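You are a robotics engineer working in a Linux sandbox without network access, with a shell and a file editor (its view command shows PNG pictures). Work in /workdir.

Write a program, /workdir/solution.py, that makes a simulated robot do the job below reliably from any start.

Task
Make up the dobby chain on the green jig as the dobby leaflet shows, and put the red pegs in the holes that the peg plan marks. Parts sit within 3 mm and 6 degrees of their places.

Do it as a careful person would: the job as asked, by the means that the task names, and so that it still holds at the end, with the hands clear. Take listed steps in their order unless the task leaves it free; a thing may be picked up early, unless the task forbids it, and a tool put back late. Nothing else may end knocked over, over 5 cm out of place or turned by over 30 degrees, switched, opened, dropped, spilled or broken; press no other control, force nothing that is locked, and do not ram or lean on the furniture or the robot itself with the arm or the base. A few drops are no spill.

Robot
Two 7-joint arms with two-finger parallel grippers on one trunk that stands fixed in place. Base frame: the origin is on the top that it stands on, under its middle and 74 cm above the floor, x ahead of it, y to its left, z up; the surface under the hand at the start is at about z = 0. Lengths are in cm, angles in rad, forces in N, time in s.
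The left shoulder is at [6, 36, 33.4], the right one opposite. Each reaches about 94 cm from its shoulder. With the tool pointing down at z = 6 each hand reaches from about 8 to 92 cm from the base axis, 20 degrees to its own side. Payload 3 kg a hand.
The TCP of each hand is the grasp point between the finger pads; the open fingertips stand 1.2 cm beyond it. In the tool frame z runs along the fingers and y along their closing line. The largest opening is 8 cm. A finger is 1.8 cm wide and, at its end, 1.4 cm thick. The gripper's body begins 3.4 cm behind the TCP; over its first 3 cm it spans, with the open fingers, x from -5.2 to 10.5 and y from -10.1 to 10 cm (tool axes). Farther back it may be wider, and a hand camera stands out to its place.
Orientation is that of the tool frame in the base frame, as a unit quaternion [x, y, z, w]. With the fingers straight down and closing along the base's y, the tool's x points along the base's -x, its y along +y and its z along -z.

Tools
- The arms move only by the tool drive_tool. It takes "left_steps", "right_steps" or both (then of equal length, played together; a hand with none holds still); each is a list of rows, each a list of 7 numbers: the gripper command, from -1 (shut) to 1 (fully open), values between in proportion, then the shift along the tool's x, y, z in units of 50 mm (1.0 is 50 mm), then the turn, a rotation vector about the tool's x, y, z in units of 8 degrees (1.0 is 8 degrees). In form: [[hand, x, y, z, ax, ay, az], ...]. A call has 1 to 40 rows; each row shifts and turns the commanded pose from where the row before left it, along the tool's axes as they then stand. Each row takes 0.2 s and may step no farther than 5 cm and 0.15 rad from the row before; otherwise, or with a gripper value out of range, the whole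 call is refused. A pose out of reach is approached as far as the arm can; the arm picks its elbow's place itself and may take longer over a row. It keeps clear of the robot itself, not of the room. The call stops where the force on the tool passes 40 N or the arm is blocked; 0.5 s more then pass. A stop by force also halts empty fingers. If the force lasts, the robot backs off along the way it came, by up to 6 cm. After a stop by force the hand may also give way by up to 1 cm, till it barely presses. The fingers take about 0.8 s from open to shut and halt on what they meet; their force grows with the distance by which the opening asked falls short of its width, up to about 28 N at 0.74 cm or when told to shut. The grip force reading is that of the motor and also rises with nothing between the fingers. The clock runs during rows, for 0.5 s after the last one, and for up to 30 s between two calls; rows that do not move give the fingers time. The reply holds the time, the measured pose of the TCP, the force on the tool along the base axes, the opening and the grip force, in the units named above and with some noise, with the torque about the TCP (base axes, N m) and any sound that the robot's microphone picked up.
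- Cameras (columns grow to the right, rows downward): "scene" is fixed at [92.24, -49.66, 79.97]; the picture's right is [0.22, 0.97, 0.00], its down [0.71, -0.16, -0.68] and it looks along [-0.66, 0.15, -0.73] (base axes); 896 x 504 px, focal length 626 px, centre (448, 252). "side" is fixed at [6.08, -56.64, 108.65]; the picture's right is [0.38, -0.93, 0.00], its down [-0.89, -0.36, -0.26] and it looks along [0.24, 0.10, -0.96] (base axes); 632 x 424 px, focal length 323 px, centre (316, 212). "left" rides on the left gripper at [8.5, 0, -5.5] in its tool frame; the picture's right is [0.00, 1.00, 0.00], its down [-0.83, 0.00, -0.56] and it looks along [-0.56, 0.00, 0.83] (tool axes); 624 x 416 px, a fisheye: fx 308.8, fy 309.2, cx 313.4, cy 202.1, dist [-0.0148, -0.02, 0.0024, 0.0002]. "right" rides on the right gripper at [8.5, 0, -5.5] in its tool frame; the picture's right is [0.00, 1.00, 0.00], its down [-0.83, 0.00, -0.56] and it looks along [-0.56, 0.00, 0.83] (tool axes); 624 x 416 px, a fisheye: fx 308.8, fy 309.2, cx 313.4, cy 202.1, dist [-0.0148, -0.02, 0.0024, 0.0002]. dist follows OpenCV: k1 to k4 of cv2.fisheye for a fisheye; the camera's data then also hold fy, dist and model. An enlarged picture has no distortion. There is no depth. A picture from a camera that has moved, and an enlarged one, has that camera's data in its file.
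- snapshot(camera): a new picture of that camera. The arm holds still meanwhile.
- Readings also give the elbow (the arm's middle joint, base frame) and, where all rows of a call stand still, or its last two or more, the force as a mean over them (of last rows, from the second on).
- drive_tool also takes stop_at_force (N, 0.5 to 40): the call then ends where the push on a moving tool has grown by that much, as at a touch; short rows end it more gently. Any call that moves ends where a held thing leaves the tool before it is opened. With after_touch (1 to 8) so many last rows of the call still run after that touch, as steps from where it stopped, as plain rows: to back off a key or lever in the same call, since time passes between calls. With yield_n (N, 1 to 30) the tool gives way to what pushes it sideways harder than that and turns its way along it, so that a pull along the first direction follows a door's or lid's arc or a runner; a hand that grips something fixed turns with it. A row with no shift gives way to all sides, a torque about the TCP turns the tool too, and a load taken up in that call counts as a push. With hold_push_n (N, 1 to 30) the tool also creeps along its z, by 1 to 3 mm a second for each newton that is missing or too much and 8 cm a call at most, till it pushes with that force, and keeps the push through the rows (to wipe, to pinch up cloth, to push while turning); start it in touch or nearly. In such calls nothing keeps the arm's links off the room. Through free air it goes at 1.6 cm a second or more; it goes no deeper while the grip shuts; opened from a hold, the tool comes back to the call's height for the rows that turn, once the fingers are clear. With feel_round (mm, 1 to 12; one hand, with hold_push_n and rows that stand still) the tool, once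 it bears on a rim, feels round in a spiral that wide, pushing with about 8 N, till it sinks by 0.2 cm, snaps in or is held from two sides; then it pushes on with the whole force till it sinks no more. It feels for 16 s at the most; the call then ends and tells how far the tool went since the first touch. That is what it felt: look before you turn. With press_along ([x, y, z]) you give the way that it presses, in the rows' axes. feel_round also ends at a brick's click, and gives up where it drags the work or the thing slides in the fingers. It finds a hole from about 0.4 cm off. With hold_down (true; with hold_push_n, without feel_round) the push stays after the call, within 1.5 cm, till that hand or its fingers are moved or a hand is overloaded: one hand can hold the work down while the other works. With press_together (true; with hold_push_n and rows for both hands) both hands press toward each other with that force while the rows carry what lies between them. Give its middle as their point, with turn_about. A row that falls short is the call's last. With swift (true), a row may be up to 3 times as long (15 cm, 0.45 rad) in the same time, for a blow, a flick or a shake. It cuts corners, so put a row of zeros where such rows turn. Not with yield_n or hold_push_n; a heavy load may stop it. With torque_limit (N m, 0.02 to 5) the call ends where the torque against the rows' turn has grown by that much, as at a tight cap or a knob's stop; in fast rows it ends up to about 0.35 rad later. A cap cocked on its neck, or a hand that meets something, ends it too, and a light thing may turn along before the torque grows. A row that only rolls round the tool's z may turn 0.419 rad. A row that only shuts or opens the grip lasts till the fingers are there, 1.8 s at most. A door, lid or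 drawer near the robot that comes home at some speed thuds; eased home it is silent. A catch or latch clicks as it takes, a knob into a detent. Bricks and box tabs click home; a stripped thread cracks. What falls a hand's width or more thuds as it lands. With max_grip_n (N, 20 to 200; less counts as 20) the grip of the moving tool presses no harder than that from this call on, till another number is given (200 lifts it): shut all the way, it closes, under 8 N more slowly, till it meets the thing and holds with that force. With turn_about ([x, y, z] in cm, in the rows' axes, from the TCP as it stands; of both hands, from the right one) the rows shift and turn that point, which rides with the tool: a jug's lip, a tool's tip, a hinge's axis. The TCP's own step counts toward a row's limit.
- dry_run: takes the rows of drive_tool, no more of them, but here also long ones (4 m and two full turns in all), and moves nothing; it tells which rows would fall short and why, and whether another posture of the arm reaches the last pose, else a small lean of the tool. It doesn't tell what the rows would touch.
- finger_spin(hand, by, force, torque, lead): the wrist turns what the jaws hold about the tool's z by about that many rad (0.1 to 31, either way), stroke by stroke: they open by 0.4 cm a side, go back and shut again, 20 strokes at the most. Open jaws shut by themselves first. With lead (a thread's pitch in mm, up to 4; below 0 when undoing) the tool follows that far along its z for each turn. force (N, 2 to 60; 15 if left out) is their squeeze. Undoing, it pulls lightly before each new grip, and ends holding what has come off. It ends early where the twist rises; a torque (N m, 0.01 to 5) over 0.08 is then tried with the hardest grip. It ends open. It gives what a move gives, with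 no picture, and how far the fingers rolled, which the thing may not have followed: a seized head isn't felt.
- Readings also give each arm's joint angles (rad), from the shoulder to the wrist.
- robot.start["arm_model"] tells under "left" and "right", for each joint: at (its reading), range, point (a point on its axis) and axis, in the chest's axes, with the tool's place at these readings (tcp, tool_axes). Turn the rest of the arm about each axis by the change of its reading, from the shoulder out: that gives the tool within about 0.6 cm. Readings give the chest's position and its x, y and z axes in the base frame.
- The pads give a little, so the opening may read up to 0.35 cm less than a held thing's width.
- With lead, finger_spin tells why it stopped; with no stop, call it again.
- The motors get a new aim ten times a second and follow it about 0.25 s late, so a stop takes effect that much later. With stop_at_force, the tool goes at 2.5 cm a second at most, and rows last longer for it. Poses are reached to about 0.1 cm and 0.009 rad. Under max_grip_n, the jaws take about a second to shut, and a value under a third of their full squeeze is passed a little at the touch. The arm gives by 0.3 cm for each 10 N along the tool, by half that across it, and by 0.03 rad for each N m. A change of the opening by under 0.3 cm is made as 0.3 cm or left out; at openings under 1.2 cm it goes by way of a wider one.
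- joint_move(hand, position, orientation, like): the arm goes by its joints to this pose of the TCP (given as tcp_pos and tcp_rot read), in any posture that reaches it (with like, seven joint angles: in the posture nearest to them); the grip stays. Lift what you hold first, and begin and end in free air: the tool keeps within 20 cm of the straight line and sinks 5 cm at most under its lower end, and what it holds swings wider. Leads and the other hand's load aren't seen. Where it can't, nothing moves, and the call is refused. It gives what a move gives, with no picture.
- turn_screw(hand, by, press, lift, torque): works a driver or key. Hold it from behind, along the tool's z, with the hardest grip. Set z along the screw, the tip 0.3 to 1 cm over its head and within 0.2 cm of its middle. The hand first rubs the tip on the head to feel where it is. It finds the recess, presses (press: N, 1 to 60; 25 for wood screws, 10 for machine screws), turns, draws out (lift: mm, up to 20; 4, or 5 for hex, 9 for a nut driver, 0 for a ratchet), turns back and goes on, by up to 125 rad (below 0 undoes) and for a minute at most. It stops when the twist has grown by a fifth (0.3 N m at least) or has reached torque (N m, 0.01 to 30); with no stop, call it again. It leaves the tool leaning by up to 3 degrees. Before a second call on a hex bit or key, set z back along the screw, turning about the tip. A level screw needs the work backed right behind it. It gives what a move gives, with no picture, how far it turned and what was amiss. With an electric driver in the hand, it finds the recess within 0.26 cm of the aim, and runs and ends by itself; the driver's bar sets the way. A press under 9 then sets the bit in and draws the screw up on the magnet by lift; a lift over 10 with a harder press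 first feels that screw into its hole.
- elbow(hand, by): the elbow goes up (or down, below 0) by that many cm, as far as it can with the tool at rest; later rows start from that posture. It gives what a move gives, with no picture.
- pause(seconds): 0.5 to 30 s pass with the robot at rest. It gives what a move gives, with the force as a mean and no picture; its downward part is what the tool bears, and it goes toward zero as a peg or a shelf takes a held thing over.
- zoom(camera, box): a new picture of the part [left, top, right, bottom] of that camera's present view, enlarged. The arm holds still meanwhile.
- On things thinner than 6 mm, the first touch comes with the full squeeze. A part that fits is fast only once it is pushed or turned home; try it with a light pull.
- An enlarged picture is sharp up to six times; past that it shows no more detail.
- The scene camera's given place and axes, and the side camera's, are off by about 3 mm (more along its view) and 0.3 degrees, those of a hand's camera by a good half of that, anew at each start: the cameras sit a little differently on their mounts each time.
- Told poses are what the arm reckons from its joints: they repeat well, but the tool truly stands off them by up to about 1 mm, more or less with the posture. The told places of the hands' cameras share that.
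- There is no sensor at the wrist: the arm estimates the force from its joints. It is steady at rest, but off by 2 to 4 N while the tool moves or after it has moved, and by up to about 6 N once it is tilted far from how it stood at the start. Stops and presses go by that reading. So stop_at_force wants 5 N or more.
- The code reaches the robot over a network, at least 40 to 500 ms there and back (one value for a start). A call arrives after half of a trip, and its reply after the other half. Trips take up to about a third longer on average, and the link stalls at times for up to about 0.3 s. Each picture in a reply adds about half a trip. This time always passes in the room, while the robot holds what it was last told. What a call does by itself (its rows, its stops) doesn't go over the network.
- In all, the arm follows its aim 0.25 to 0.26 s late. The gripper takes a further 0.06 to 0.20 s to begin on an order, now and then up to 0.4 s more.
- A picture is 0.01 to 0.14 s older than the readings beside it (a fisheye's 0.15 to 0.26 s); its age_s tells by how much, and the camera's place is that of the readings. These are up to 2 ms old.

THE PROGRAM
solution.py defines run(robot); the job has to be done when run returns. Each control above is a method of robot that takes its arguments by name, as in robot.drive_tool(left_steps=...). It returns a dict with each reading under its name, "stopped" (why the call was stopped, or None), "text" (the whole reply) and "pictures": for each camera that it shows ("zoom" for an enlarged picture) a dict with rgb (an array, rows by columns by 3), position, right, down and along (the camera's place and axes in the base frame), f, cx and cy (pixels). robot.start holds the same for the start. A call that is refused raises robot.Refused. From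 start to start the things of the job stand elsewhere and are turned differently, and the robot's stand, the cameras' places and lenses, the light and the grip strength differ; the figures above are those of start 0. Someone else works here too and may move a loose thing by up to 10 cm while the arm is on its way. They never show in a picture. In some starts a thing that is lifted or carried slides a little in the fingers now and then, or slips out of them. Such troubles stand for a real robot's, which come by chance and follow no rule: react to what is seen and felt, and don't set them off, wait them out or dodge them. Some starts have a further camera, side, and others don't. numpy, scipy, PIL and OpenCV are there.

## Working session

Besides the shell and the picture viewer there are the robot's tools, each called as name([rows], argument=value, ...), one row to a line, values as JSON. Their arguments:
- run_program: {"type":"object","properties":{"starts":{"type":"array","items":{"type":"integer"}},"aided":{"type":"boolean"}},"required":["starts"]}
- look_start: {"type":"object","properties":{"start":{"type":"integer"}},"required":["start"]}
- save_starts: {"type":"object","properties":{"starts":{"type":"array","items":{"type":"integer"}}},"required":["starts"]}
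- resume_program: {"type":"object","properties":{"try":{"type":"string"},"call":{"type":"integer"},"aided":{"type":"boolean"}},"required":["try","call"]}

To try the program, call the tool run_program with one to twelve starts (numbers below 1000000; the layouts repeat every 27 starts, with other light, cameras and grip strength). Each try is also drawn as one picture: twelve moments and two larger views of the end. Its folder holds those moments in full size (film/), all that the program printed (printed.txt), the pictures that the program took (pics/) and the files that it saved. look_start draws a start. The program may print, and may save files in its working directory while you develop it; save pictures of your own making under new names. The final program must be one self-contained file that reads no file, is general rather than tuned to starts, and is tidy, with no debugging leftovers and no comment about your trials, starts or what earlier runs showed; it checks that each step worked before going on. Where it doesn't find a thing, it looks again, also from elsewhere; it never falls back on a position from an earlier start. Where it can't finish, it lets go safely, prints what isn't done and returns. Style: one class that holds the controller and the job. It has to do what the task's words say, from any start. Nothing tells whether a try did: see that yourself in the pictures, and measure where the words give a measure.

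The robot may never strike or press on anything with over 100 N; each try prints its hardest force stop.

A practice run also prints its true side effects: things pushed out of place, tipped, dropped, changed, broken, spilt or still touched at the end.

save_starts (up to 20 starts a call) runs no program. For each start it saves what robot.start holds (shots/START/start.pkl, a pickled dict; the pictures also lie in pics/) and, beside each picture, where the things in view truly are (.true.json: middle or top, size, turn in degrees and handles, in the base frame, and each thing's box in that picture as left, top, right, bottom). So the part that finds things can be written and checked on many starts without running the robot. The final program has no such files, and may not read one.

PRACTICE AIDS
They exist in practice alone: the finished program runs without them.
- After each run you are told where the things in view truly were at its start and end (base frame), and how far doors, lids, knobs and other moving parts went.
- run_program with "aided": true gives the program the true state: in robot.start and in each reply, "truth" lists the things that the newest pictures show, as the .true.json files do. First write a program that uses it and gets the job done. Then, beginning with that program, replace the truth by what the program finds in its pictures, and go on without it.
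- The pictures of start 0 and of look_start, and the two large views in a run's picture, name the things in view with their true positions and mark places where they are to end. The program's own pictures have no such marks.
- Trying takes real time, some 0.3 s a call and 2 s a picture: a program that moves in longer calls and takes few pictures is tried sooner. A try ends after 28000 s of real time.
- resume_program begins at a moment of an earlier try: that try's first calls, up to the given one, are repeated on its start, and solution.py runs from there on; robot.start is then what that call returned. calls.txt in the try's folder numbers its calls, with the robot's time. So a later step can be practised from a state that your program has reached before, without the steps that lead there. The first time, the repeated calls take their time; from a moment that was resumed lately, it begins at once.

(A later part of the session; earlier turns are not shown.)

View /workdir/dev/v.png

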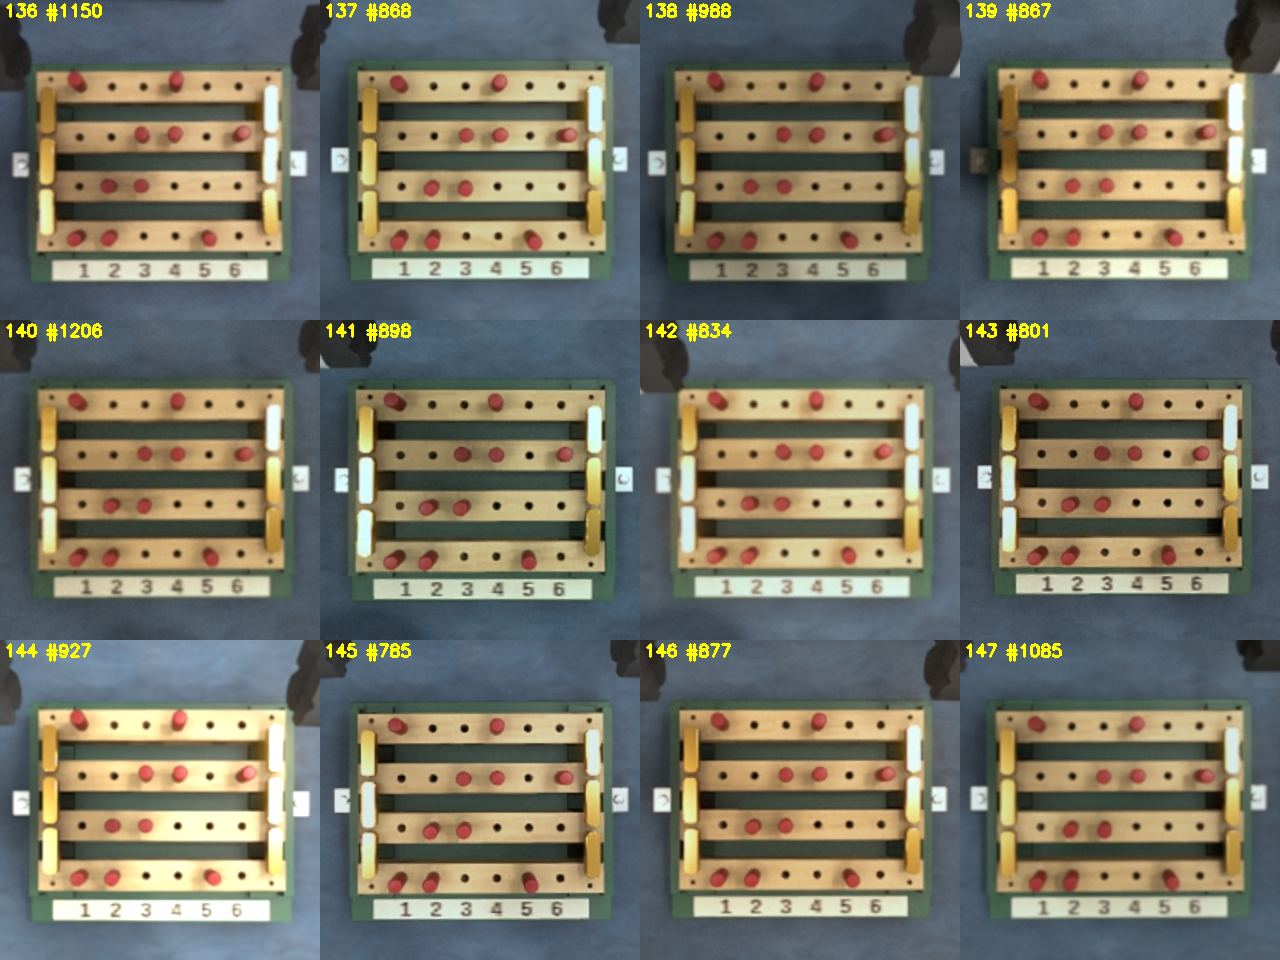

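run_program(starts=[162,161,160,148,149,150,151,152,153,154,155,156])

```text
start 162: the program ran to its end; ended at 1596 s after 945 calls; force stops 0; side effects: none; picture: runs/048_start162/film.png
truly, at the start (base frame, cm): dobby lag middle [30.5, -15.0, 0.9], turned 3.0 degrees; dobby lag middle [29.1, -8.2, 0.9], turned 3.0 degrees; dobby lag middle [37.7, -3.0, 0.9], turned 0.0 degrees; dobby lag middle [19.4, 4.1, 0.9], turned 10.0 degrees; brass link middle [19.9, -67.0, 1.1], turned -160.0 degrees; brass link middle [20.1, -42.8, 1.1], turned -33.0 degrees; brass link middle [46.6, -66.7, 1.1], turned 80.0 degrees; brass link middle [17.7, -51.8, 1.1], turned 53.0 degrees; brass link middle [14.9, -64.7, 1.1], turned -19.0 degrees; brass link middle [28.3, -77.2, 1.1], turned 118.0 degrees; dobby peg middle [26.5, -48.4, 1.8], turned -122.0 degrees; dobby peg middle [18.4, -32.4, 0.6], turned 94.0 degrees; dobby peg middle [43.8, -45.4, 1.8], turned 15.0 degrees; dobby peg middle [48.0, -42.0, 1.8], turned 132.0 degrees; dobby peg middle [48.1, -76.0, 1.8], turned -118.0 degrees; dobby peg middle [26.9, -82.0, 1.8], turned 27.0 degrees
truly, at the end (base frame, cm): dobby lag middle [35.7, -33.0, 2.7], turned -90.0 degrees; dobby lag middle [31.3, -33.0, 2.7], turned 90.0 degrees; dobby lag middle [40.1, -33.0, 2.7], turned 90.0 degrees; dobby lag middle [26.9, -33.0, 2.7], turned 90.0 degrees; brass link middle [29.0, -23.5, 3.4], turned -90.0 degrees; brass link middle [29.1, -42.6, 3.4], turned 90.0 degrees; brass link middle [33.5, -42.6, 3.4], turned 91.0 degrees; brass link middle [37.9, -42.6, 3.4], turned 90.0 degrees; brass link middle [33.5, -23.4, 3.4], turned 90.0 degrees; brass link middle [37.9, -23.4, 3.4], turned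 90.0 degrees; dobby peg middle [26.9, -28.9, 4.0], turned -154.0 degrees; dobby peg middle [40.1, -26.0, 4.0], turned 56.0 degrees; dobby peg middle [40.2, -34.4, 4.0], turned 30.0 degrees; dobby peg middle [31.3, -28.8, 4.0], turned 132.0 degrees; dobby peg middle [26.9, -26.1, 4.0], turned -58.0 degrees; dobby peg middle [31.3, -31.6, 4.0], turned 26.0 degrees
Setback: a lag slipped out of the left hand.
The chain is made up and pegged.

start 161: the program ran to its end; ended at 1783 s after 898 calls; force stops 0; side effects: none; picture: runs/048_start161/film.png
truly, at the start (base frame, cm): dobby lag middle [31.3, 25.0, 0.9], turned 3.0 degrees; dobby lag middle [36.0, 31.7, 0.9], turned 5.0 degrees; dobby lag middle [33.1, 38.3, 0.9], turned 0.0 degrees; dobby lag middle [35.4, 44.4, 0.9], turned -4.0 degrees; brass link middle [39.9, -7.7, 1.1], turned -57.0 degrees; brass link middle [45.3, -24.2, 1.1], turned -99.0 degrees; brass link middle [15.7, -11.5, 1.1], turned -150.0 degrees; brass link middle [47.5, -31.1, 1.1], turned 92.0 degrees; brass link middle [21.2, -33.8, 1.1], turned -172.0 degrees; brass link middle [55.6, -36.8, 1.1], turned 44.0 degrees; dobby peg middle [10.6, 2.7, 1.8], turned -179.0 degrees; dobby peg middle [42.7, -33.6, 1.8], turned 135.0 degrees; dobby peg middle [46.1, 12.1, 0.6], turned 86.0 degrees; dobby peg middle [50.0, -20.6, 1.8], turned 59.0 degrees; dobby peg middle [13.9, -3.1, 1.8], turned -11.0 degrees; dobby peg middle [21.5, -7.0, 1.8], turned -110.0 degrees
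truly, at the end (base frame, cm): dobby lag middle [40.1, 7.0, 2.7], turned 90.0 degrees; dobby lag middle [35.7, 7.0, 2.7], turned 90.0 degrees; dobby lag middle [26.9, 7.0, 2.7], turned 90.0 degrees; dobby lag middle [31.3, 7.0, 2.7], turned -90.0 degrees; brass link middle [33.5, -2.5, 3.4], turned -90.0 degrees; brass link middle [33.4, 16.7, 3.4], turned -90.0 degrees; brass link middle [37.9, 16.6, 3.4], turned -91.0 degrees; brass link middle [37.8, -2.6, 3.4], turned 89.0 degrees; brass link middle [29.1, -2.6, 3.4], turned -89.0 degrees; brass link middle [29.1, 16.6, 3.4], turned 91.0 degrees; dobby peg middle [31.3, 8.4, 4.0], turned 165.0 degrees; dobby peg middle [40.1, 5.6, 4.0], turned -180.0 degrees; dobby peg middle [35.7, 0.1, 4.0], turned -29.0 degrees; dobby peg middle [26.9, 11.1, 4.0], turned 104.0 degrees; dobby peg middle [26.9, 14.0, 4.0], turned -57.0 degrees; dobby peg middle [31.3, 11.2, 4.0], turned -110.0 degrees
Setback: the left hand was stopped on its way.
The chain is made up and pegged.

start 160: the program ran to its end; ended at 1403 s after 880 calls; force stops 0; side effects: none; picture: runs/048_start160/film.png
truly, at the start (base frame, cm): dobby lag middle [32.8, 24.3, 0.9], turned -1.0 degrees; dobby lag middle [27.4, 29.7, 0.9], turned 1.0 degrees; dobby lag middle [35.6, 36.9, 0.9], turned 4.0 degrees; dobby lag middle [39.4, 44.7, 0.9], turned -9.0 degrees; brass link middle [19.2, 4.3, 1.1], turned 60.0 degrees; brass link middle [9.5, -0.9, 1.1], turned -146.0 degrees; brass link middle [17.9, -27.1, 1.1], turned -149.0 degrees; brass link middle [51.5, -31.0, 1.1], turned -79.0 degrees; brass link middle [42.2, -20.5, 0.6], turned -115.0 degrees; brass link middle [21.1, -36.5, 1.1], turned -58.0 degrees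; dobby peg middle [36.5, -36.9, 1.8], turned -142.0 degrees; dobby peg middle [11.4, 3.6, 1.8], turned 170.0 degrees; dobby peg middle [44.8, 2.7, 1.8], turned -171.0 degrees; dobby peg middle [15.8, -5.1, 1.8], turned -22.0 degrees; dobby peg middle [14.7, 11.5, 1.8], turned -171.0 degrees; dobby peg middle [10.0, -7.8, 1.8], turned -115.0 degrees
truly, at the end (base frame, cm): dobby lag middle [26.9, 7.0, 2.7], turned 90.0 degrees; dobby lag middle [40.1, 7.1, 2.7], turned -90.0 degrees; dobby lag middle [35.7, 7.0, 2.7], turned -90.0 degrees; dobby lag middle [31.3, 7.0, 2.7], turned -90.0 degrees; brass link middle [37.8, 16.6, 3.4], turned 90.0 degrees; brass link middle [33.5, 16.6, 3.4], turned -90.0 degrees; brass link middle [29.1, -2.6, 3.4], turned -89.0 degrees; brass link middle [33.5, -2.6, 3.4], turned -91.0 degrees; brass link middle [29.1, 16.6, 3.4], turned -89.0 degrees; brass link middle [37.8, -2.6, 3.4], turned 91.0 degrees; dobby peg middle [26.9, 2.8, 4.0], turned -81.0 degrees; dobby peg middle [31.4, 8.4, 4.0], turned -9.0 degrees; dobby peg middle [35.7, 8.4, 4.0], turned -157.0 degrees; dobby peg middle [26.9, 11.2, 4.0], turned 8.0 degrees; dobby peg middle [40.0, 5.6, 4.0], turned 159.0 degrees; dobby peg middle [40.0, 14.1, 4.0], turned -41.0 degrees
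Setback: the right hand was stopped on its way.
The chain is made up and pegged.

start 148: the program ran to its end; ended at 1339 s after 849 calls; force stops 0; side effects: none; picture: runs/048_start148/film.png
truly, at the start (base frame, cm): dobby lag middle [20.6, 25.0, 0.9], turned 17.0 degrees; dobby lag middle [46.6, 10.0, 0.9], turned -102.0 degrees; dobby lag middle [28.1, 36.3, 0.9], turned -11.0 degrees; dobby lag middle [31.1, 45.9, 0.9], turned 4.0 degrees; brass link middle [15.0, -26.1, 1.1], turned -139.0 degrees; brass link middle [35.9, -21.2, 1.1], turned -70.0 degrees; brass link middle [11.4, -19.5, 1.1], turned 114.0 degrees; brass link middle [48.9, -6.7, 1.1], turned -40.0 degrees; brass link middle [9.2, -14.0, 1.1], turned -91.0 degrees; brass link middle [46.7, -21.3, 1.1], turned 72.0 degrees; dobby peg middle [24.2, -34.5, 1.8], turned -142.0 degrees; dobby peg middle [15.3, -10.9, 1.8], turned -55.0 degrees; dobby peg middle [32.9, -33.7, 1.8], turned 117.0 degrees; dobby peg middle [16.5, 2.2, 1.8], turned -34.0 degrees; dobby peg middle [25.9, -6.3, 1.8], turned -6.0 degrees; dobby peg middle [20.0, 16.5, 1.8], turned -6.0 degrees
truly, at the end (base frame, cm): dobby lag middle [40.1, 7.0, 2.7], turned -90.0 degrees; dobby lag middle [31.3, 7.1, 2.7], turned -90.0 degrees; dobby lag middle [35.7, 7.0, 2.7], turned -90.0 degrees; dobby lag middle [26.9, 7.0, 2.7], turned -90.0 degrees; brass link middle [29.2, -2.5, 3.4], turned 89.0 degrees; brass link middle [29.2, 16.6, 3.4], turned 89.0 degrees; brass link middle [37.8, -2.6, 3.4], turned -92.0 degrees; brass link middle [33.5, -2.6, 3.4], turned -89.0 degrees; brass link middle [37.9, 16.5, 3.4], turned 88.0 degrees; brass link middle [33.5, 16.7, 3.4], turned 90.0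 degrees; dobby peg middle [35.7, 0.0, 4.0], turned -67.0 degrees; dobby peg middle [40.1, 13.9, 4.0], turned -9.0 degrees; dobby peg middle [31.3, 8.5, 4.0], turned 177.0 degrees; dobby peg middle [40.1, 5.5, 4.0], turned -49.0 degrees; dobby peg middle [26.9, 2.8, 4.0], turned -36.0 degrees; dobby peg middle [26.9, 14.0, 4.0], turned -20.0 degrees
The chain is made up and pegged.

start 149: the program ran to its end; ended at 1419 s after 816 calls; force stops 0; side effects: none; picture: runs/048_start149/film.png
truly, at the start (base frame, cm): dobby lag middle [37.2, 14.9, 0.9], turned -4.0 degrees; dobby lag middle [22.2, 21.5, 0.9], turned -175.0 degrees; dobby lag middle [34.8, 27.6, 0.9], turned 0.0 degrees; dobby lag middle [33.9, 32.8, 0.9], turned 1.0 degrees; brass link middle [25.9, -46.8, 1.1], turned 89.0 degrees; brass link middle [20.6, -8.7, 1.1], turned 30.0 degrees; brass link middle [9.5, -21.1, 1.1], turned -169.0 degrees; brass link middle [51.9, -38.2, 1.1], turned -180.0 degrees; brass link middle [40.8, -45.4, 1.1], turned 42.0 degrees; brass link middle [46.7, -9.1, 1.1], turned -44.0 degrees; dobby peg middle [46.6, -50.3, 1.8], turned -137.0 degrees; dobby peg middle [28.7, -43.3, 1.8], turned 17.0 degrees; dobby peg middle [44.0, -2.9, 1.8], turned 160.0 degrees; dobby peg middle [50.7, -23.0, 1.8], turned -67.0 degrees; dobby peg middle [20.8, -15.0, 1.8], turned 42.0 degrees; dobby peg middle [42.1, -17.3, 1.8], turned -90.0 degrees
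truly, at the end (base frame, cm): dobby lag middle [40.1, -3.0, 2.7], turned 90.0 degrees; dobby lag middle [35.7, -3.0, 2.7], turned -90.0 degrees; dobby lag middle [31.3, -3.0, 2.7], turned 90.0 degrees; dobby lag middle [26.9, -3.0, 2.7], turned 90.0 degrees; brass link middle [33.5, -12.6, 3.4], turned 90.0 degrees; brass link middle [37.9, -12.6, 3.4], turned -90.0 degrees; brass link middle [29.0, -12.6, 3.4], turned -89.0 degrees; brass link middle [29.1, 6.5, 3.4], turned -89.0 degrees; brass link middle [37.9, 6.6, 3.4], turned 89.0 degrees; brass link middle [33.5, 6.6, 3.4], turned -90.0 degrees; dobby peg middle [26.9, 4.0, 4.0], turned -62.0 degrees; dobby peg middle [35.6, -4.4, 4.0], turned 77.0 degrees; dobby peg middle [40.2, -4.5, 4.0], turned 145.0 degrees; dobby peg middle [35.7, -1.6, 4.0], turned -22.0 degrees; dobby peg middle [40.2, 3.9, 4.0], turned 72.0 degrees; dobby peg middle [26.9, -7.2, 4.0], turned -90.0 degrees
Setback: a link slipped out of the left hand.
The chain is made up and pegged.

start 150: the program ran to its end; ended at 1387 s after 824 calls; force stops 0; side effects: none; picture: runs/048_start150/film.png
truly, at the start (base frame, cm): dobby lag middle [16.3, 19.8, 0.9], turned 30.0 degrees; dobby lag middle [39.3, 24.4, 0.9], turned -14.0 degrees; dobby lag middle [33.0, 32.7, 0.9], turned -8.0 degrees; dobby lag middle [38.6, 45.0, 0.9], turned -172.0 degrees; brass link middle [35.3, -32.9, 0.6], turned -160.0 degrees; brass link middle [8.7, -8.2, 1.1], turned 2.0 degrees; brass link middle [30.1, -37.2, 1.1], turned -136.0 degrees; brass link middle [31.8, -7.5, 0.9], turned -17.0 degrees; brass link middle [16.2, -5.5, 1.1], turned 83.0 degrees; brass link middle [51.0, -20.6, 1.1], turned -137.0 degrees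; dobby peg middle [40.0, -37.5, 1.8], turned -145.0 degrees; dobby peg middle [18.1, 9.6, 1.8], turned 39.0 degrees; dobby peg middle [21.1, 5.4, 1.8], turned -60.0 degrees; dobby peg middle [48.5, -7.4, 1.8], turned 155.0 degrees; dobby peg middle [44.5, 17.3, 1.8], turned 154.0 degrees; dobby peg middle [51.7, -1.4, 1.8], turned -162.0 degrees
truly, at the end (base frame, cm): dobby lag middle [26.9, 7.0, 2.7], turned 90.0 degrees; dobby lag middle [40.1, 7.0, 2.7], turned 90.0 degrees; dobby lag middle [35.7, 7.0, 2.7], turned 90.0 degrees; dobby lag middle [31.3, 7.0, 2.7], turned 90.0 degrees; brass link middle [29.1, 16.6, 3.4], turned -88.0 degrees; brass link middle [37.9, -2.6, 3.4], turned -91.0 degrees; brass link middle [37.9, 16.6, 3.4], turned -91.0 degrees; brass link middle [33.5, 16.7, 3.4], turned 89.0 degrees; brass link middle [33.5, -2.6, 3.4], turned -91.0 degrees; brass link middle [29.1, -2.6, 3.4], turned -89.0 degrees; dobby peg middle [26.9, 11.2, 4.0], turned -85.0 degrees; dobby peg middle [35.7, 8.4, 4.0], turned 24.0 degrees; dobby peg middle [40.1, 14.0, 4.0], turned -60.0 degrees; dobby peg middle [35.6, 5.6, 4.0], turned -173.0 degrees; dobby peg middle [26.8, 2.8, 4.0], turned -163.0 degrees; dobby peg middle [26.8, 14.0, 4.0], turned -117.0 degrees
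The chain is made up and pegged.

start 151: the program ran to its end; ended at 3598 s after 2163 calls; force stops 2, the hardest at 51 N; side effects: none; picture: runs/048_start151/film.png
truly, at the start (base frame, cm): dobby lag middle [23.4, -17.2, 0.9], turned 22.0 degrees; dobby lag middle [32.9, -7.4, 0.9], turned 3.0 degrees; dobby lag middle [30.6, -2.3, 0.9], turned -1.0 degrees; dobby lag middle [39.3, 3.0, 0.9], turned 6.0 degrees; brass link middle [13.2, -63.7, 1.1], turned -27.0 degrees; brass link middle [27.3, -71.9, 1.1], turned 86.0 degrees; brass link middle [31.7, -77.4, 1.1], turned 159.0 degrees; brass link middle [37.6, -81.5, 1.1], turned 41.0 degrees; brass link middle [48.6, -77.3, 1.1], turned -115.0 degrees; brass link middle [4.3, -60.0, 1.1], turned 104.0 degrees; dobby peg middle [12.6, -72.6, 1.8], turned -48.0 degrees; dobby peg middle [4.7, -53.7, 1.8], turned 26.0 degrees; dobby peg middle [37.7, -47.9, 1.8], turned -164.0 degrees; dobby peg middle [46.6, -37.8, 1.8], turned 51.0 degrees; dobby peg middle [49.0, -42.9, 1.8], turned -159.0 degrees; dobby peg middle [18.7, -49.0, 1.8], turned 93.0 degrees
truly, at the end (base frame, cm): dobby lag middle [35.7, -33.0, 2.7], turned 90.0 degrees; dobby lag middle [26.9, -33.1, 2.7], turned -90.0 degrees; dobby lag middle [40.1, -33.0, 2.7], turned 90.0 degrees; dobby lag middle [31.3, -33.1, 2.7], turned -90.0 degrees; brass link middle [33.5, -23.5, 3.4], turned 89.0 degrees; brass link middle [37.9, -23.4, 3.4], turned -87.0 degrees; brass link middle [29.1, -23.5, 3.4], turned -90.0 degrees; brass link middle [33.5, -42.6, 3.4], turned -89.0 degrees; brass link middle [37.9, -42.6, 3.4], turned -89.0 degrees; brass link middle [29.1, -42.6, 3.4], turned -90.0 degrees;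 dobby peg middle [35.7, -31.6, 4.0], turned 86.0 degrees; dobby peg middle [40.2, -34.3, 4.0], turned 132.0 degrees; dobby peg middle [40.1, -26.0, 4.0], turned -104.0 degrees; dobby peg middle [26.9, -26.1, 4.0], turned -77.0 degrees; dobby peg middle [35.7, -40.0, 4.0], turned -165.0 degrees; dobby peg middle [35.7, -34.4, 4.0], turned 162.0 degrees
Setback: the right hand closed on 0.0 cm instead of a link.
Setback: the right arm was stopped on its way.
Setback: the right arm was stopped on its way.
Setback: a peg is no longer where it was seen.
Setback: the left hand was stopped on its way.
Setback: a peg is no longer where it was seen.
Setback: the left hand was stopped on its way.
Setback: the right hand was stopped on its way.
The chain is made up and pegged.

start 152: the program ran to its end; ended at 1617 s after 817 calls; force stops 0; side effects: none; picture: runs/048_start152/film.png
truly, at the start (base frame, cm): dobby lag middle [28.2, 12.8, 0.9], turned 6.0 degrees; dobby lag middle [38.1, 20.0, 0.9], turned -174.0 degrees; dobby lag middle [38.3, 26.6, 0.9], turned 1.0 degrees; dobby lag middle [31.3, 35.7, 0.9], turned 0.0 degrees; brass link middle [12.0, -14.8, 1.1], turned -39.0 degrees; brass link middle [26.7, -45.3, 1.1], turned -152.0 degrees; brass link middle [38.4, -42.1, 0.6], turned -47.0 degrees; brass link middle [43.8, -46.2, 1.1], turned 179.0 degrees; brass link middle [41.1, -16.7, 1.1], turned -96.0 degrees; brass link middle [50.6, -48.1, 1.1], turned -72.0 degrees; dobby peg middle [45.0, 7.2, 1.8], turned -156.0 degrees; dobby peg middle [44.6, -4.6, 1.8], turned -170.0 degrees; dobby peg middle [13.2, -0.6, 1.8], turned -129.0 degrees; dobby peg middle [20.7, -1.5, 1.8], turned 42.0 degrees; dobby peg middle [43.7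, -10.2, 1.8], turned 159.0 degrees; dobby peg middle [20.3, -18.9, 1.8], turned -177.0 degrees
truly, at the end (base frame, cm): dobby lag middle [31.3, -3.0, 2.7], turned 90.0 degrees; dobby lag middle [35.7, -3.0, 2.7], turned -90.0 degrees; dobby lag middle [40.1, -3.0, 2.7], turned 90.0 degrees; dobby lag middle [26.9, -2.9, 2.7], turned 90.0 degrees; brass link middle [37.9, 6.6, 3.4], turned 90.0 degrees; brass link middle [37.9, -12.6, 3.4], turned -89.0 degrees; brass link middle [33.5, 6.5, 3.4], turned 90.0 degrees; brass link middle [33.4, -12.7, 3.4], turned -90.0 degrees; brass link middle [29.1, 6.6, 3.4], turned -91.0 degrees; brass link middle [60.3, -48.0, 0.6], turned -90.0 degrees; dobby peg middle [45.0, 7.2, 1.8], turned -156.0 degrees; dobby peg middle [44.6, -4.6, 1.8], turned -170.0 degrees; dobby peg middle [13.2, -0.6, 1.8], turned -129.0 degrees; dobby peg middle [20.7, -1.5, 1.8], turned 42.0 degrees; dobby peg middle [43.7, -10.2, 1.8], turned 159.0 degrees; dobby peg middle [20.3, -18.9, 1.8], turned -177.0 degrees
Setback: the right hand closed on 0.0 cm instead of a link.
Setback: no way was found to take hold of a link.
Setback: no way was found to take hold of a link.
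Setback: no way was found to take hold of a link.
Setback: no way was found to take hold of a link.
Setback: no way was found to take hold of a link.
Setback: no way was found to take hold of a link.
Setback: no way was found to take hold of a link.
Setback: no way was found to take hold of a link.
Setback: no way was found to take hold of a link.
Setback: no way was found to take hold of a link.
Not done, still to be placed: 1 link(s), 10 peg(s)

start 153: the program ran to its end; ended at 1634 s after 1001 calls; force stops 0; side effects: none; picture: runs/048_start153/film.png
truly, at the start (base frame, cm): dobby lag middle [20.4, -6.0, 0.9], turned 175.0 degrees; dobby lag middle [34.7, 0.0, 0.9], turned 5.0 degrees; dobby lag middle [16.1, 6.2, 0.9], turned -2.0 degrees; dobby lag middle [42.5, 9.4, 0.9], turned 6.0 degrees; brass link middle [47.4, -54.7, 1.1], turned -132.0 degrees; brass link middle [45.5, -29.6, 1.1], turned -107.0 degrees; brass link middle [50.3, -66.8, 1.1], turned 95.0 degrees; brass link middle [20.8, -30.9, 1.1], turned 171.0 degrees; brass link middle [34.0, -68.5, 1.1], turned 14.0 degrees; brass link middle [4.1, -50.8, 1.1], turned 154.0 degrees; dobby peg middle [37.2, -36.4, 1.8], turned -34.0 degrees; dobby peg middle [17.3, -32.0, 0.6], turned 113.0 degrees; dobby peg middle [49.3, -35.2, 1.8], turned -119.0 degrees; dobby peg middle [21.1, -24.9, 1.8], turned 27.0 degrees; dobby peg middle [46.5, -21.1, 0.6], turned -94.0 degrees; dobby peg middle [24.6, -67.1, 1.8], turned -111.0 degrees
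truly, at the end (base frame, cm): dobby lag middle [35.7, -23.0, 2.7], turned 90.0 degrees; dobby lag middle [26.9, -23.0, 2.7], turned -90.0 degrees; dobby lag middle [31.3, -23.0, 2.7], turned 90.0 degrees; dobby lag middle [40.1, -23.0, 2.7], turned 90.0 degrees; brass link middle [37.8, -13.3, 3.4], turned -90.0 degrees; brass link middle [33.5, -32.6, 3.4], turned -90.0 degrees; brass link middle [33.4, -13.4, 3.4], turned 90.0 degrees; brass link middle [29.1, -13.4, 3.4], turned -88.0 degrees; brass link middle [29.1, -32.6, 3.4], turned 91.0 degrees; brass link middle [37.9, -32.5, 3.4], turned -90.0 degrees; dobby peg middle [40.0, -24.3, 4.0], turned -108.0 degrees; dobby peg middle [26.9, -27.2, 4.0], turned -58.0 degrees; dobby peg middle [26.9, -16.0, 4.0], turned -89.0 degrees; dobby peg middle [26.9, -18.8, 4.0], turned -48.0 degrees; dobby peg middle [31.3, -21.6, 4.0], turned -161.0 degrees; dobby peg middle [35.7, -24.3, 4.0], turned 9.0 degrees
Setback: the right hand was stopped on its way.
The chain is made up and pegged.

start 154: the program ran to its end; ended at 1209 s after 743 calls; force stops 0; side effects: none; picture: runs/048_start154/film.png
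truly, at the start (base frame, cm): dobby lag middle [26.5, 24.3, 0.9], turned 7.0 degrees; dobby lag middle [29.9, 32.0, 0.9], turned -1.0 degrees; dobby lag middle [34.2, 37.7, 0.9], turned 0.0 degrees; dobby lag middle [30.3, 45.1, 0.9], turned -173.0 degrees; brass link middle [15.3, 2.9, 1.1], turned -68.0 degrees; brass link middle [34.3, -7.7, 1.1], turned 96.0 degrees; brass link middle [43.8, -28.4, 1.1], turned 10.0 degrees; brass link middle [44.5, -34.1, 1.1], turned 62.0 degrees; brass link middle [12.9, -18.4, 1.1], turned -163.0 degrees; brass link middle [23.4, -34.7, 1.1], turned -21.0 degrees; dobby peg middle [17.4, -40.1, 1.8], turned -95.0 degrees; dobby peg middle [43.1, 3.4, 1.8], turned -69.0 degrees; dobby peg middle [7.8, -3.8, 1.8], turned -108.0 degrees; dobby peg middle [32.5, -36.1, 1.8], turned 43.0 degrees; dobby peg middle [10.2, -7.7, 1.8], turned 53.0 degrees; dobby peg middle [39.0, -2.0, 1.8], turned -180.0 degrees
truly, at the end (base frame, cm): dobby lag middle [26.3, 7.0, 2.7], turned 90.0 degrees; dobby lag middle [35.1, 7.0, 2.7], turned 90.0 degrees; dobby lag middle [30.7, 7.0, 2.7], turned -90.0 degrees; dobby lag middle [21.9, 7.0, 2.7], turned 90.0 degrees; brass link middle [28.5, -2.6, 3.4], turned 90.0 degrees; brass link middle [24.0, 16.7, 3.4], turned 91.0 degrees; brass link middle [24.0, -2.6, 3.4], turned 90.0 degrees; brass link middle [28.5, 16.6, 3.4], turned 89.0 degrees; brass link middle [32.9, -2.6, 3.4], turned -91.0 degrees; brass link middle [32.9, 16.5, 3.4], turned -91.0 degrees; dobby peg middle [30.7, 0.0, 4.0], turned -20.0 degrees; dobby peg middle [35.1, 5.6, 4.0], turned -39.0 degrees; dobby peg middle [30.7, 5.6, 4.0], turned -48.0 degrees; dobby peg middle [30.7, 8.4, 4.0], turned 103.0 degrees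; dobby peg middle [21.8, 2.8, 4.0], turned 96.0 degrees; dobby peg middle [21.9, 14.0, 4.0], turned -105.0 degrees
The chain is made up and pegged.

start 155: the program ran to its end; ended at 1388 s after 899 calls; force stops 0; side effects: none; picture: runs/048_start155/film.png
truly, at the start (base frame, cm): dobby lag middle [18.5, 22.0, 0.9], turned 0.0 degrees; dobby lag middle [33.6, 28.8, 0.9], turned 9.0 degrees; dobby lag middle [30.0, 36.7, 0.9], turned -10.0 degrees; dobby lag middle [38.7, 45.7, 0.9], turned -1.0 degrees; brass link middle [33.8, -43.0, 1.1], turned -147.0 degrees; brass link middle [48.8, 5.8, 1.1], turned 106.0 degrees; brass link middle [19.0, -15.5, 1.1], turned 150.0 degrees; brass link middle [47.9, -16.5, 1.1], turned -150.0 degrees; brass link middle [37.0, -37.5, 1.1], turned 141.0 degrees; brass link middle [31.8, -35.3, 1.1], turned 9.0 degrees; dobby peg middle [18.1, -33.8, 0.6], turned -86.0 degrees; dobby peg middle [45.2, -7.0, 1.8], turned -77.0 degrees; dobby peg middle [47.1, -10.4, 1.8], turned 19.0 degrees; dobby peg middle [47.6, -23.9, 1.8], turned 45.0 degrees; dobby peg middle [18.2, -26.0, 1.8], turned -63.0 degrees; dobby peg middle [44.3, 7.8, 1.8], turned 91.0 degrees
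truly, at the end (base frame, cm): dobby lag middle [26.9, 7.0, 2.7], turned 90.0 degrees; dobby lag middle [31.3, 7.0, 2.7], turned 90.0 degrees; dobby lag middle [35.7, 7.0, 2.7], turned 90.0 degrees; dobby lag middle [40.1, 7.0, 2.7], turned -90.0 degrees; brass link middle [37.9, -2.6, 3.4], turned -91.0 degrees; brass link middle [29.1, 16.6, 3.4], turned 90.0 degrees; brass link middle [29.0, -2.6, 3.4], turned -91.0 degrees; brass link middle [37.8, 16.6, 3.4], turned -91.0 degrees; brass link middle [33.5, 16.6, 3.4], turned 90.0 degrees; brass link middle [33.5, -2.6, 3.4], turned 91.0 degrees; dobby peg middle [40.1, 13.9, 4.0], turned 125.0 degrees; dobby peg middle [35.7, 8.4, 4.0], turned -92.0 degrees; dobby peg middle [31.3, 11.2, 4.0], turned 4.0 degrees; dobby peg middle [26.9, 11.2, 4.0], turned 89.0 degrees; dobby peg middle [35.7, 0.0, 4.0], turned -16.0 degrees; dobby peg middle [40.1, 5.5, 4.0], turned 76.0 degrees
Setback: a link slipped out of the right hand.
The chain is made up and pegged.

start 156: the program ran to its end; ended at 1729 s after 895 calls; force stops 0; side effects: none; picture: runs/048_start156/film.png
truly, at the start (base frame, cm): dobby lag middle [17.2, 22.4, 0.9], turned 1.0 degrees; dobby lag middle [40.0, 30.7, 0.9], turned 1.0 degrees; dobby lag middle [33.7, 37.3, 0.9], turned 6.0 degrees; dobby lag middle [30.3, 43.8, 0.9], turned 6.0 degrees; brass link middle [44.0, -35.4, 1.1], turned 9.0 degrees; brass link middle [28.6, -38.0, 1.1], turned -149.0 degrees; brass link middle [9.2, -7.9, 1.1], turned -56.0 degrees; brass link middle [28.4, -8.9, 1.1], turned 73.0 degrees; brass link middle [44.4, -7.1, 1.1], turned -66.0 degrees; brass link middle [40.8, -26.9, 2.0], turned -87.0 degrees; dobby peg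 middle [21.2, 15.5, 1.8], turned -41.0 degrees; dobby peg middle [49.6, 14.6, 1.8], turned 88.0 degrees; dobby peg middle [20.8, -32.0, 1.8], turned -118.0 degrees; dobby peg middle [24.0, -6.3, 1.8], turned -68.0 degrees; dobby peg middle [31.5, -33.1, 1.8], turned -1.0 degrees; dobby peg middle [47.8, -10.2, 1.8], turned 65.0 degrees
truly, at the end (base frame, cm): dobby lag middle [40.1, 7.0, 2.7], turned 90.0 degrees; dobby lag middle [31.3, 7.0, 2.7], turned -90.0 degrees; dobby lag middle [35.7, 7.0, 2.7], turned -90.0 degrees; dobby lag middle [26.9, 7.0, 2.7], turned -90.0 degrees; brass link middle [33.5, -2.6, 3.4], turned 90.0 degrees; brass link middle [37.9, -2.6, 3.4], turned -92.0 degrees; brass link middle [29.0, -2.6, 3.4], turned 90.0 degrees; brass link middle [33.5, 16.7, 3.4], turned 90.0 degrees; brass link middle [29.1, 16.7, 3.4], turned 90.0 degrees; brass link middle [37.9, 16.6, 3.4], turned -91.0 degrees; dobby peg middle [31.3, 11.3, 4.0], turned 10.0 degrees; dobby peg middle [35.7, 8.5, 4.0], turned -71.0 degrees; dobby peg middle [26.9, 2.8, 4.0], turned 58.0 degrees; dobby peg middle [35.6, 0.1, 4.0], turned -24.0 degrees; dobby peg middle [26.9, 11.2, 4.0], turned 107.0 degrees; dobby peg middle [40.1, 14.0, 4.0], turned 29.0 degrees
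Setback: a peg is no longer where it was seen.
The chain is made up and pegged.
```

```bash
cd /workdir && cmp solution.py dev/plain_047.py && echo same && python3 dev/ends.py 048 && ls runs | tail -15
```

```text
same
047_start145
047_start146
047_start147
048_start148
048_start149
048_start150
048_start151
048_start152
048_start153
048_start154
048_start155
048_start156
048_start160
048_start161
048_start162
```

View /workdir/dev/v.png

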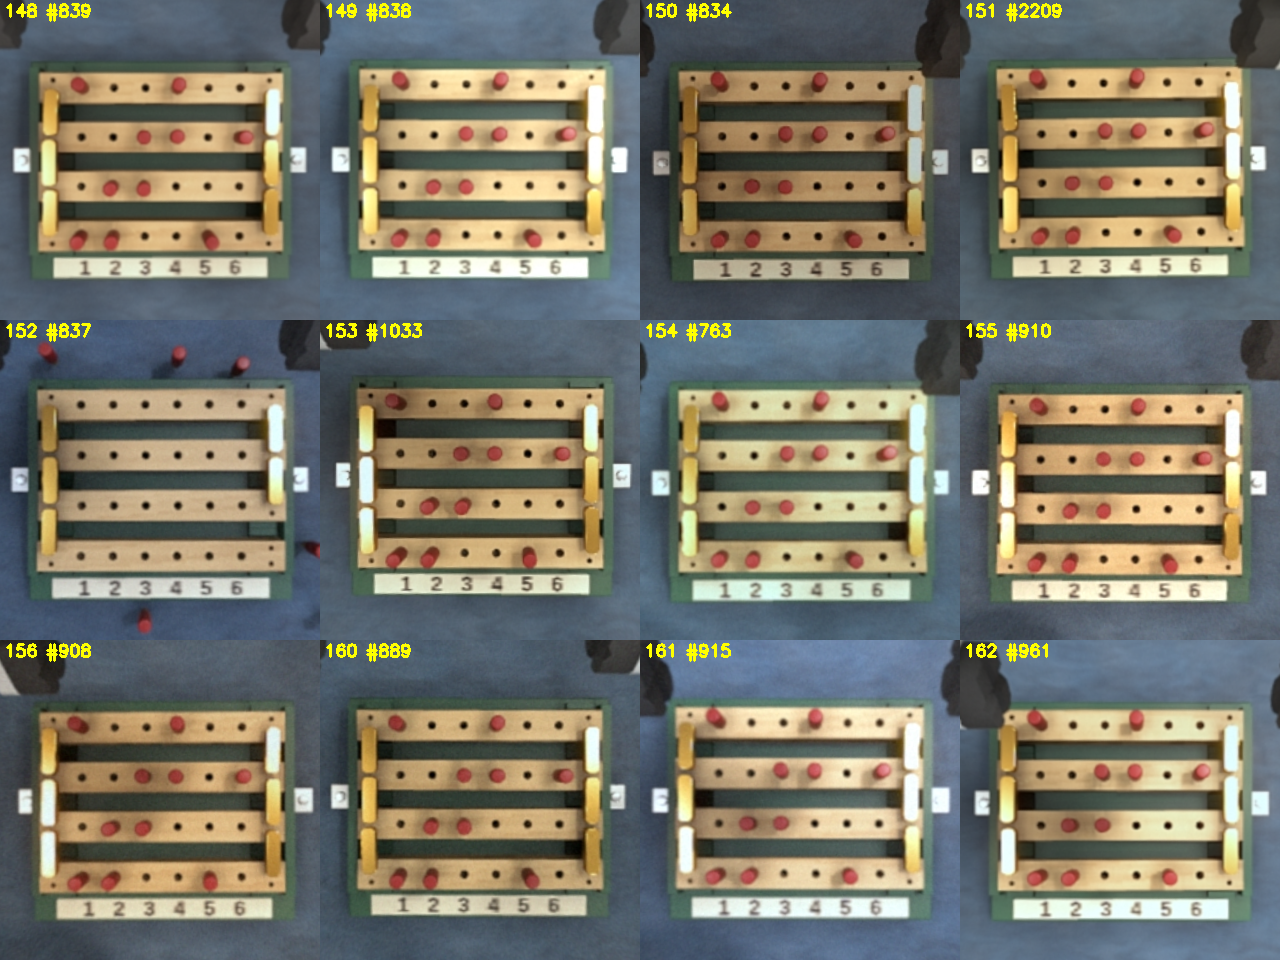

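```bash
cd /workdir && ls runs/048_start152 runs/048_start152/film; cat runs/048_start152/printed.txt; ls runs/048_start152/pics | wc -l; cat dev/pics.py; cat dev/ends.py
```

```text
runs/048_start152:
calls.txt
film
film.png
pics
printed.txt
solution.py

runs/048_start152/film:
00_0s.png
01_35s.png
02_71s.png
03_141s.png
04_221s.png
05_331s.png
06_506s.png
07_732s.png
08_954s.png
09_1185s.png
10_1419s.png
11_1617s.png
Setback: the right hand closed on 0.0 cm instead of a link.
Setback: no way was found to take hold of a link.
Setback: no way was found to take hold of a link.
Setback: no way was found to take hold of a link.
Setback: no way was found to take hold of a link.
Setback: no way was found to take hold of a link.
Setback: no way was found to take hold of a link.
Setback: no way was found to take hold of a link.
Setback: no way was found to take hold of a link.
Setback: no way was found to take hold of a link.
Setback: no way was found to take hold of a link.
Not done, still to be placed: 1 link(s), 10 peg(s)
398
# pics.py RUN n n ... : montage of a plain try's pictures
import sys,glob,cv2,numpy as np
d='/workdir/runs/'+sys.argv[1]; T=[]
for n in sys.argv[2:]:
    f=glob.glob(f'{d}/pics/{int(n):03d}_*.png')[0]; im=cv2.imread(f); s=400/max(im.shape[:2]); im=cv2.resize(im,None,fx=s,fy=s,interpolation=cv2.INTER_AREA)
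    t=np.zeros((400,400,3),np.uint8); t[:im.shape[0],:im.shape[1]]=im[:400,:400]; cv2.putText(t,n,(4,18),0,0.6,(0,255,255),2); T.append(t)
T+=[0*T[0]]*(-len(T)%3)
cv2.imwrite('/workdir/dev/v.png',np.vstack([np.hstack(T[i:i+3]) for i in range(0,len(T),3)]))
# ends.py RUN: rectified top views of the jig from the last survey of each try -> dev/v.png
import sys,glob,json,os,re,numpy as np,cv2
sys.path.insert(0,'/workdir')
exec(open('/workdir/src/10_head.py').read()); exec(open('/workdir/src/20_robot.py').read()); exec(open('/workdir/src/30_camera.py').read())
def load(f):
    d=json.load(open(f)); d['rgb']=cv2.imread(f[:-4]+'png'); return make_view(d)
def flat(v,x,y,z,half=14,n=320):
    a=np.linspace(half,-half,n); P=np.stack(np.broadcast_arrays(x+a[:,None],y+a[None,:],z),-1)
    return sample(v.rgb,project(v,P))
tiles=[]
for d in sorted(glob.glob(f'/workdir/runs/{sys.argv[1]}_start{sys.argv[2] if len(sys.argv)>2 else "*"}'),key=lambda s:int(s.split('start')[1])):
    fs=sorted([f for f in glob.glob(d+'/pics/*.json') if re.search(r'_(left|right)\.json',f)],key=lambda f:int(os.path.basename(f).split('_')[0]))[-20:]
    num=lambda f:int(os.path.basename(f).split('_')[0]); fs=[f for f in fs if num(f)>num(fs[-1])-90]
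    best=None
    for f in fs[::-1]:
        v=load(f)
        for x,y in [(33.5,yy) for yy in (12,7,2,-3,-23,-33,-43)]+[(28.5,12),(28.5,7)]:
            aim=v.origin-v.axes[2]*v.origin[2]/v.axes[2,2]
            if np.hypot(aim[0]-x,aim[1]-y)<5.5 and -v.axes[2,2]>0.8:
                im=flat(v,x,y,2.0).astype(int); g=((im[...,1]>im[...,2]+8)&(im[...,1]>im[...,0]+8))
                edge=np.zeros(g.shape,bool); edge[:,22:34]=edge[:,-34:-22]=True; edge[:60]=edge[-60:]=False; top=np.zeros(g.shape,bool); top[54:66,40:-40]=True
                s=g[edge].mean()+g[top].mean()
                if best is None or s>best[0]+0.15*(f!=best[1]): best=(s,f,x,y)
    _,f,x,y=best; im=flat(load(f),x,y,3.8)
    cv2.putText(im,d.split('start')[1]+' #'+os.path.basename(f).split('_')[0],(4,16),0,0.55,(0,255,255),2); tiles.append(im)
tiles+=[0*tiles[0]]*(-len(tiles)%4)
cv2.imwrite('/workdir/dev/v.png',np.vstack([np.hstack(tiles[i:i+4]) for i in range(0,len(tiles),4)]))
```

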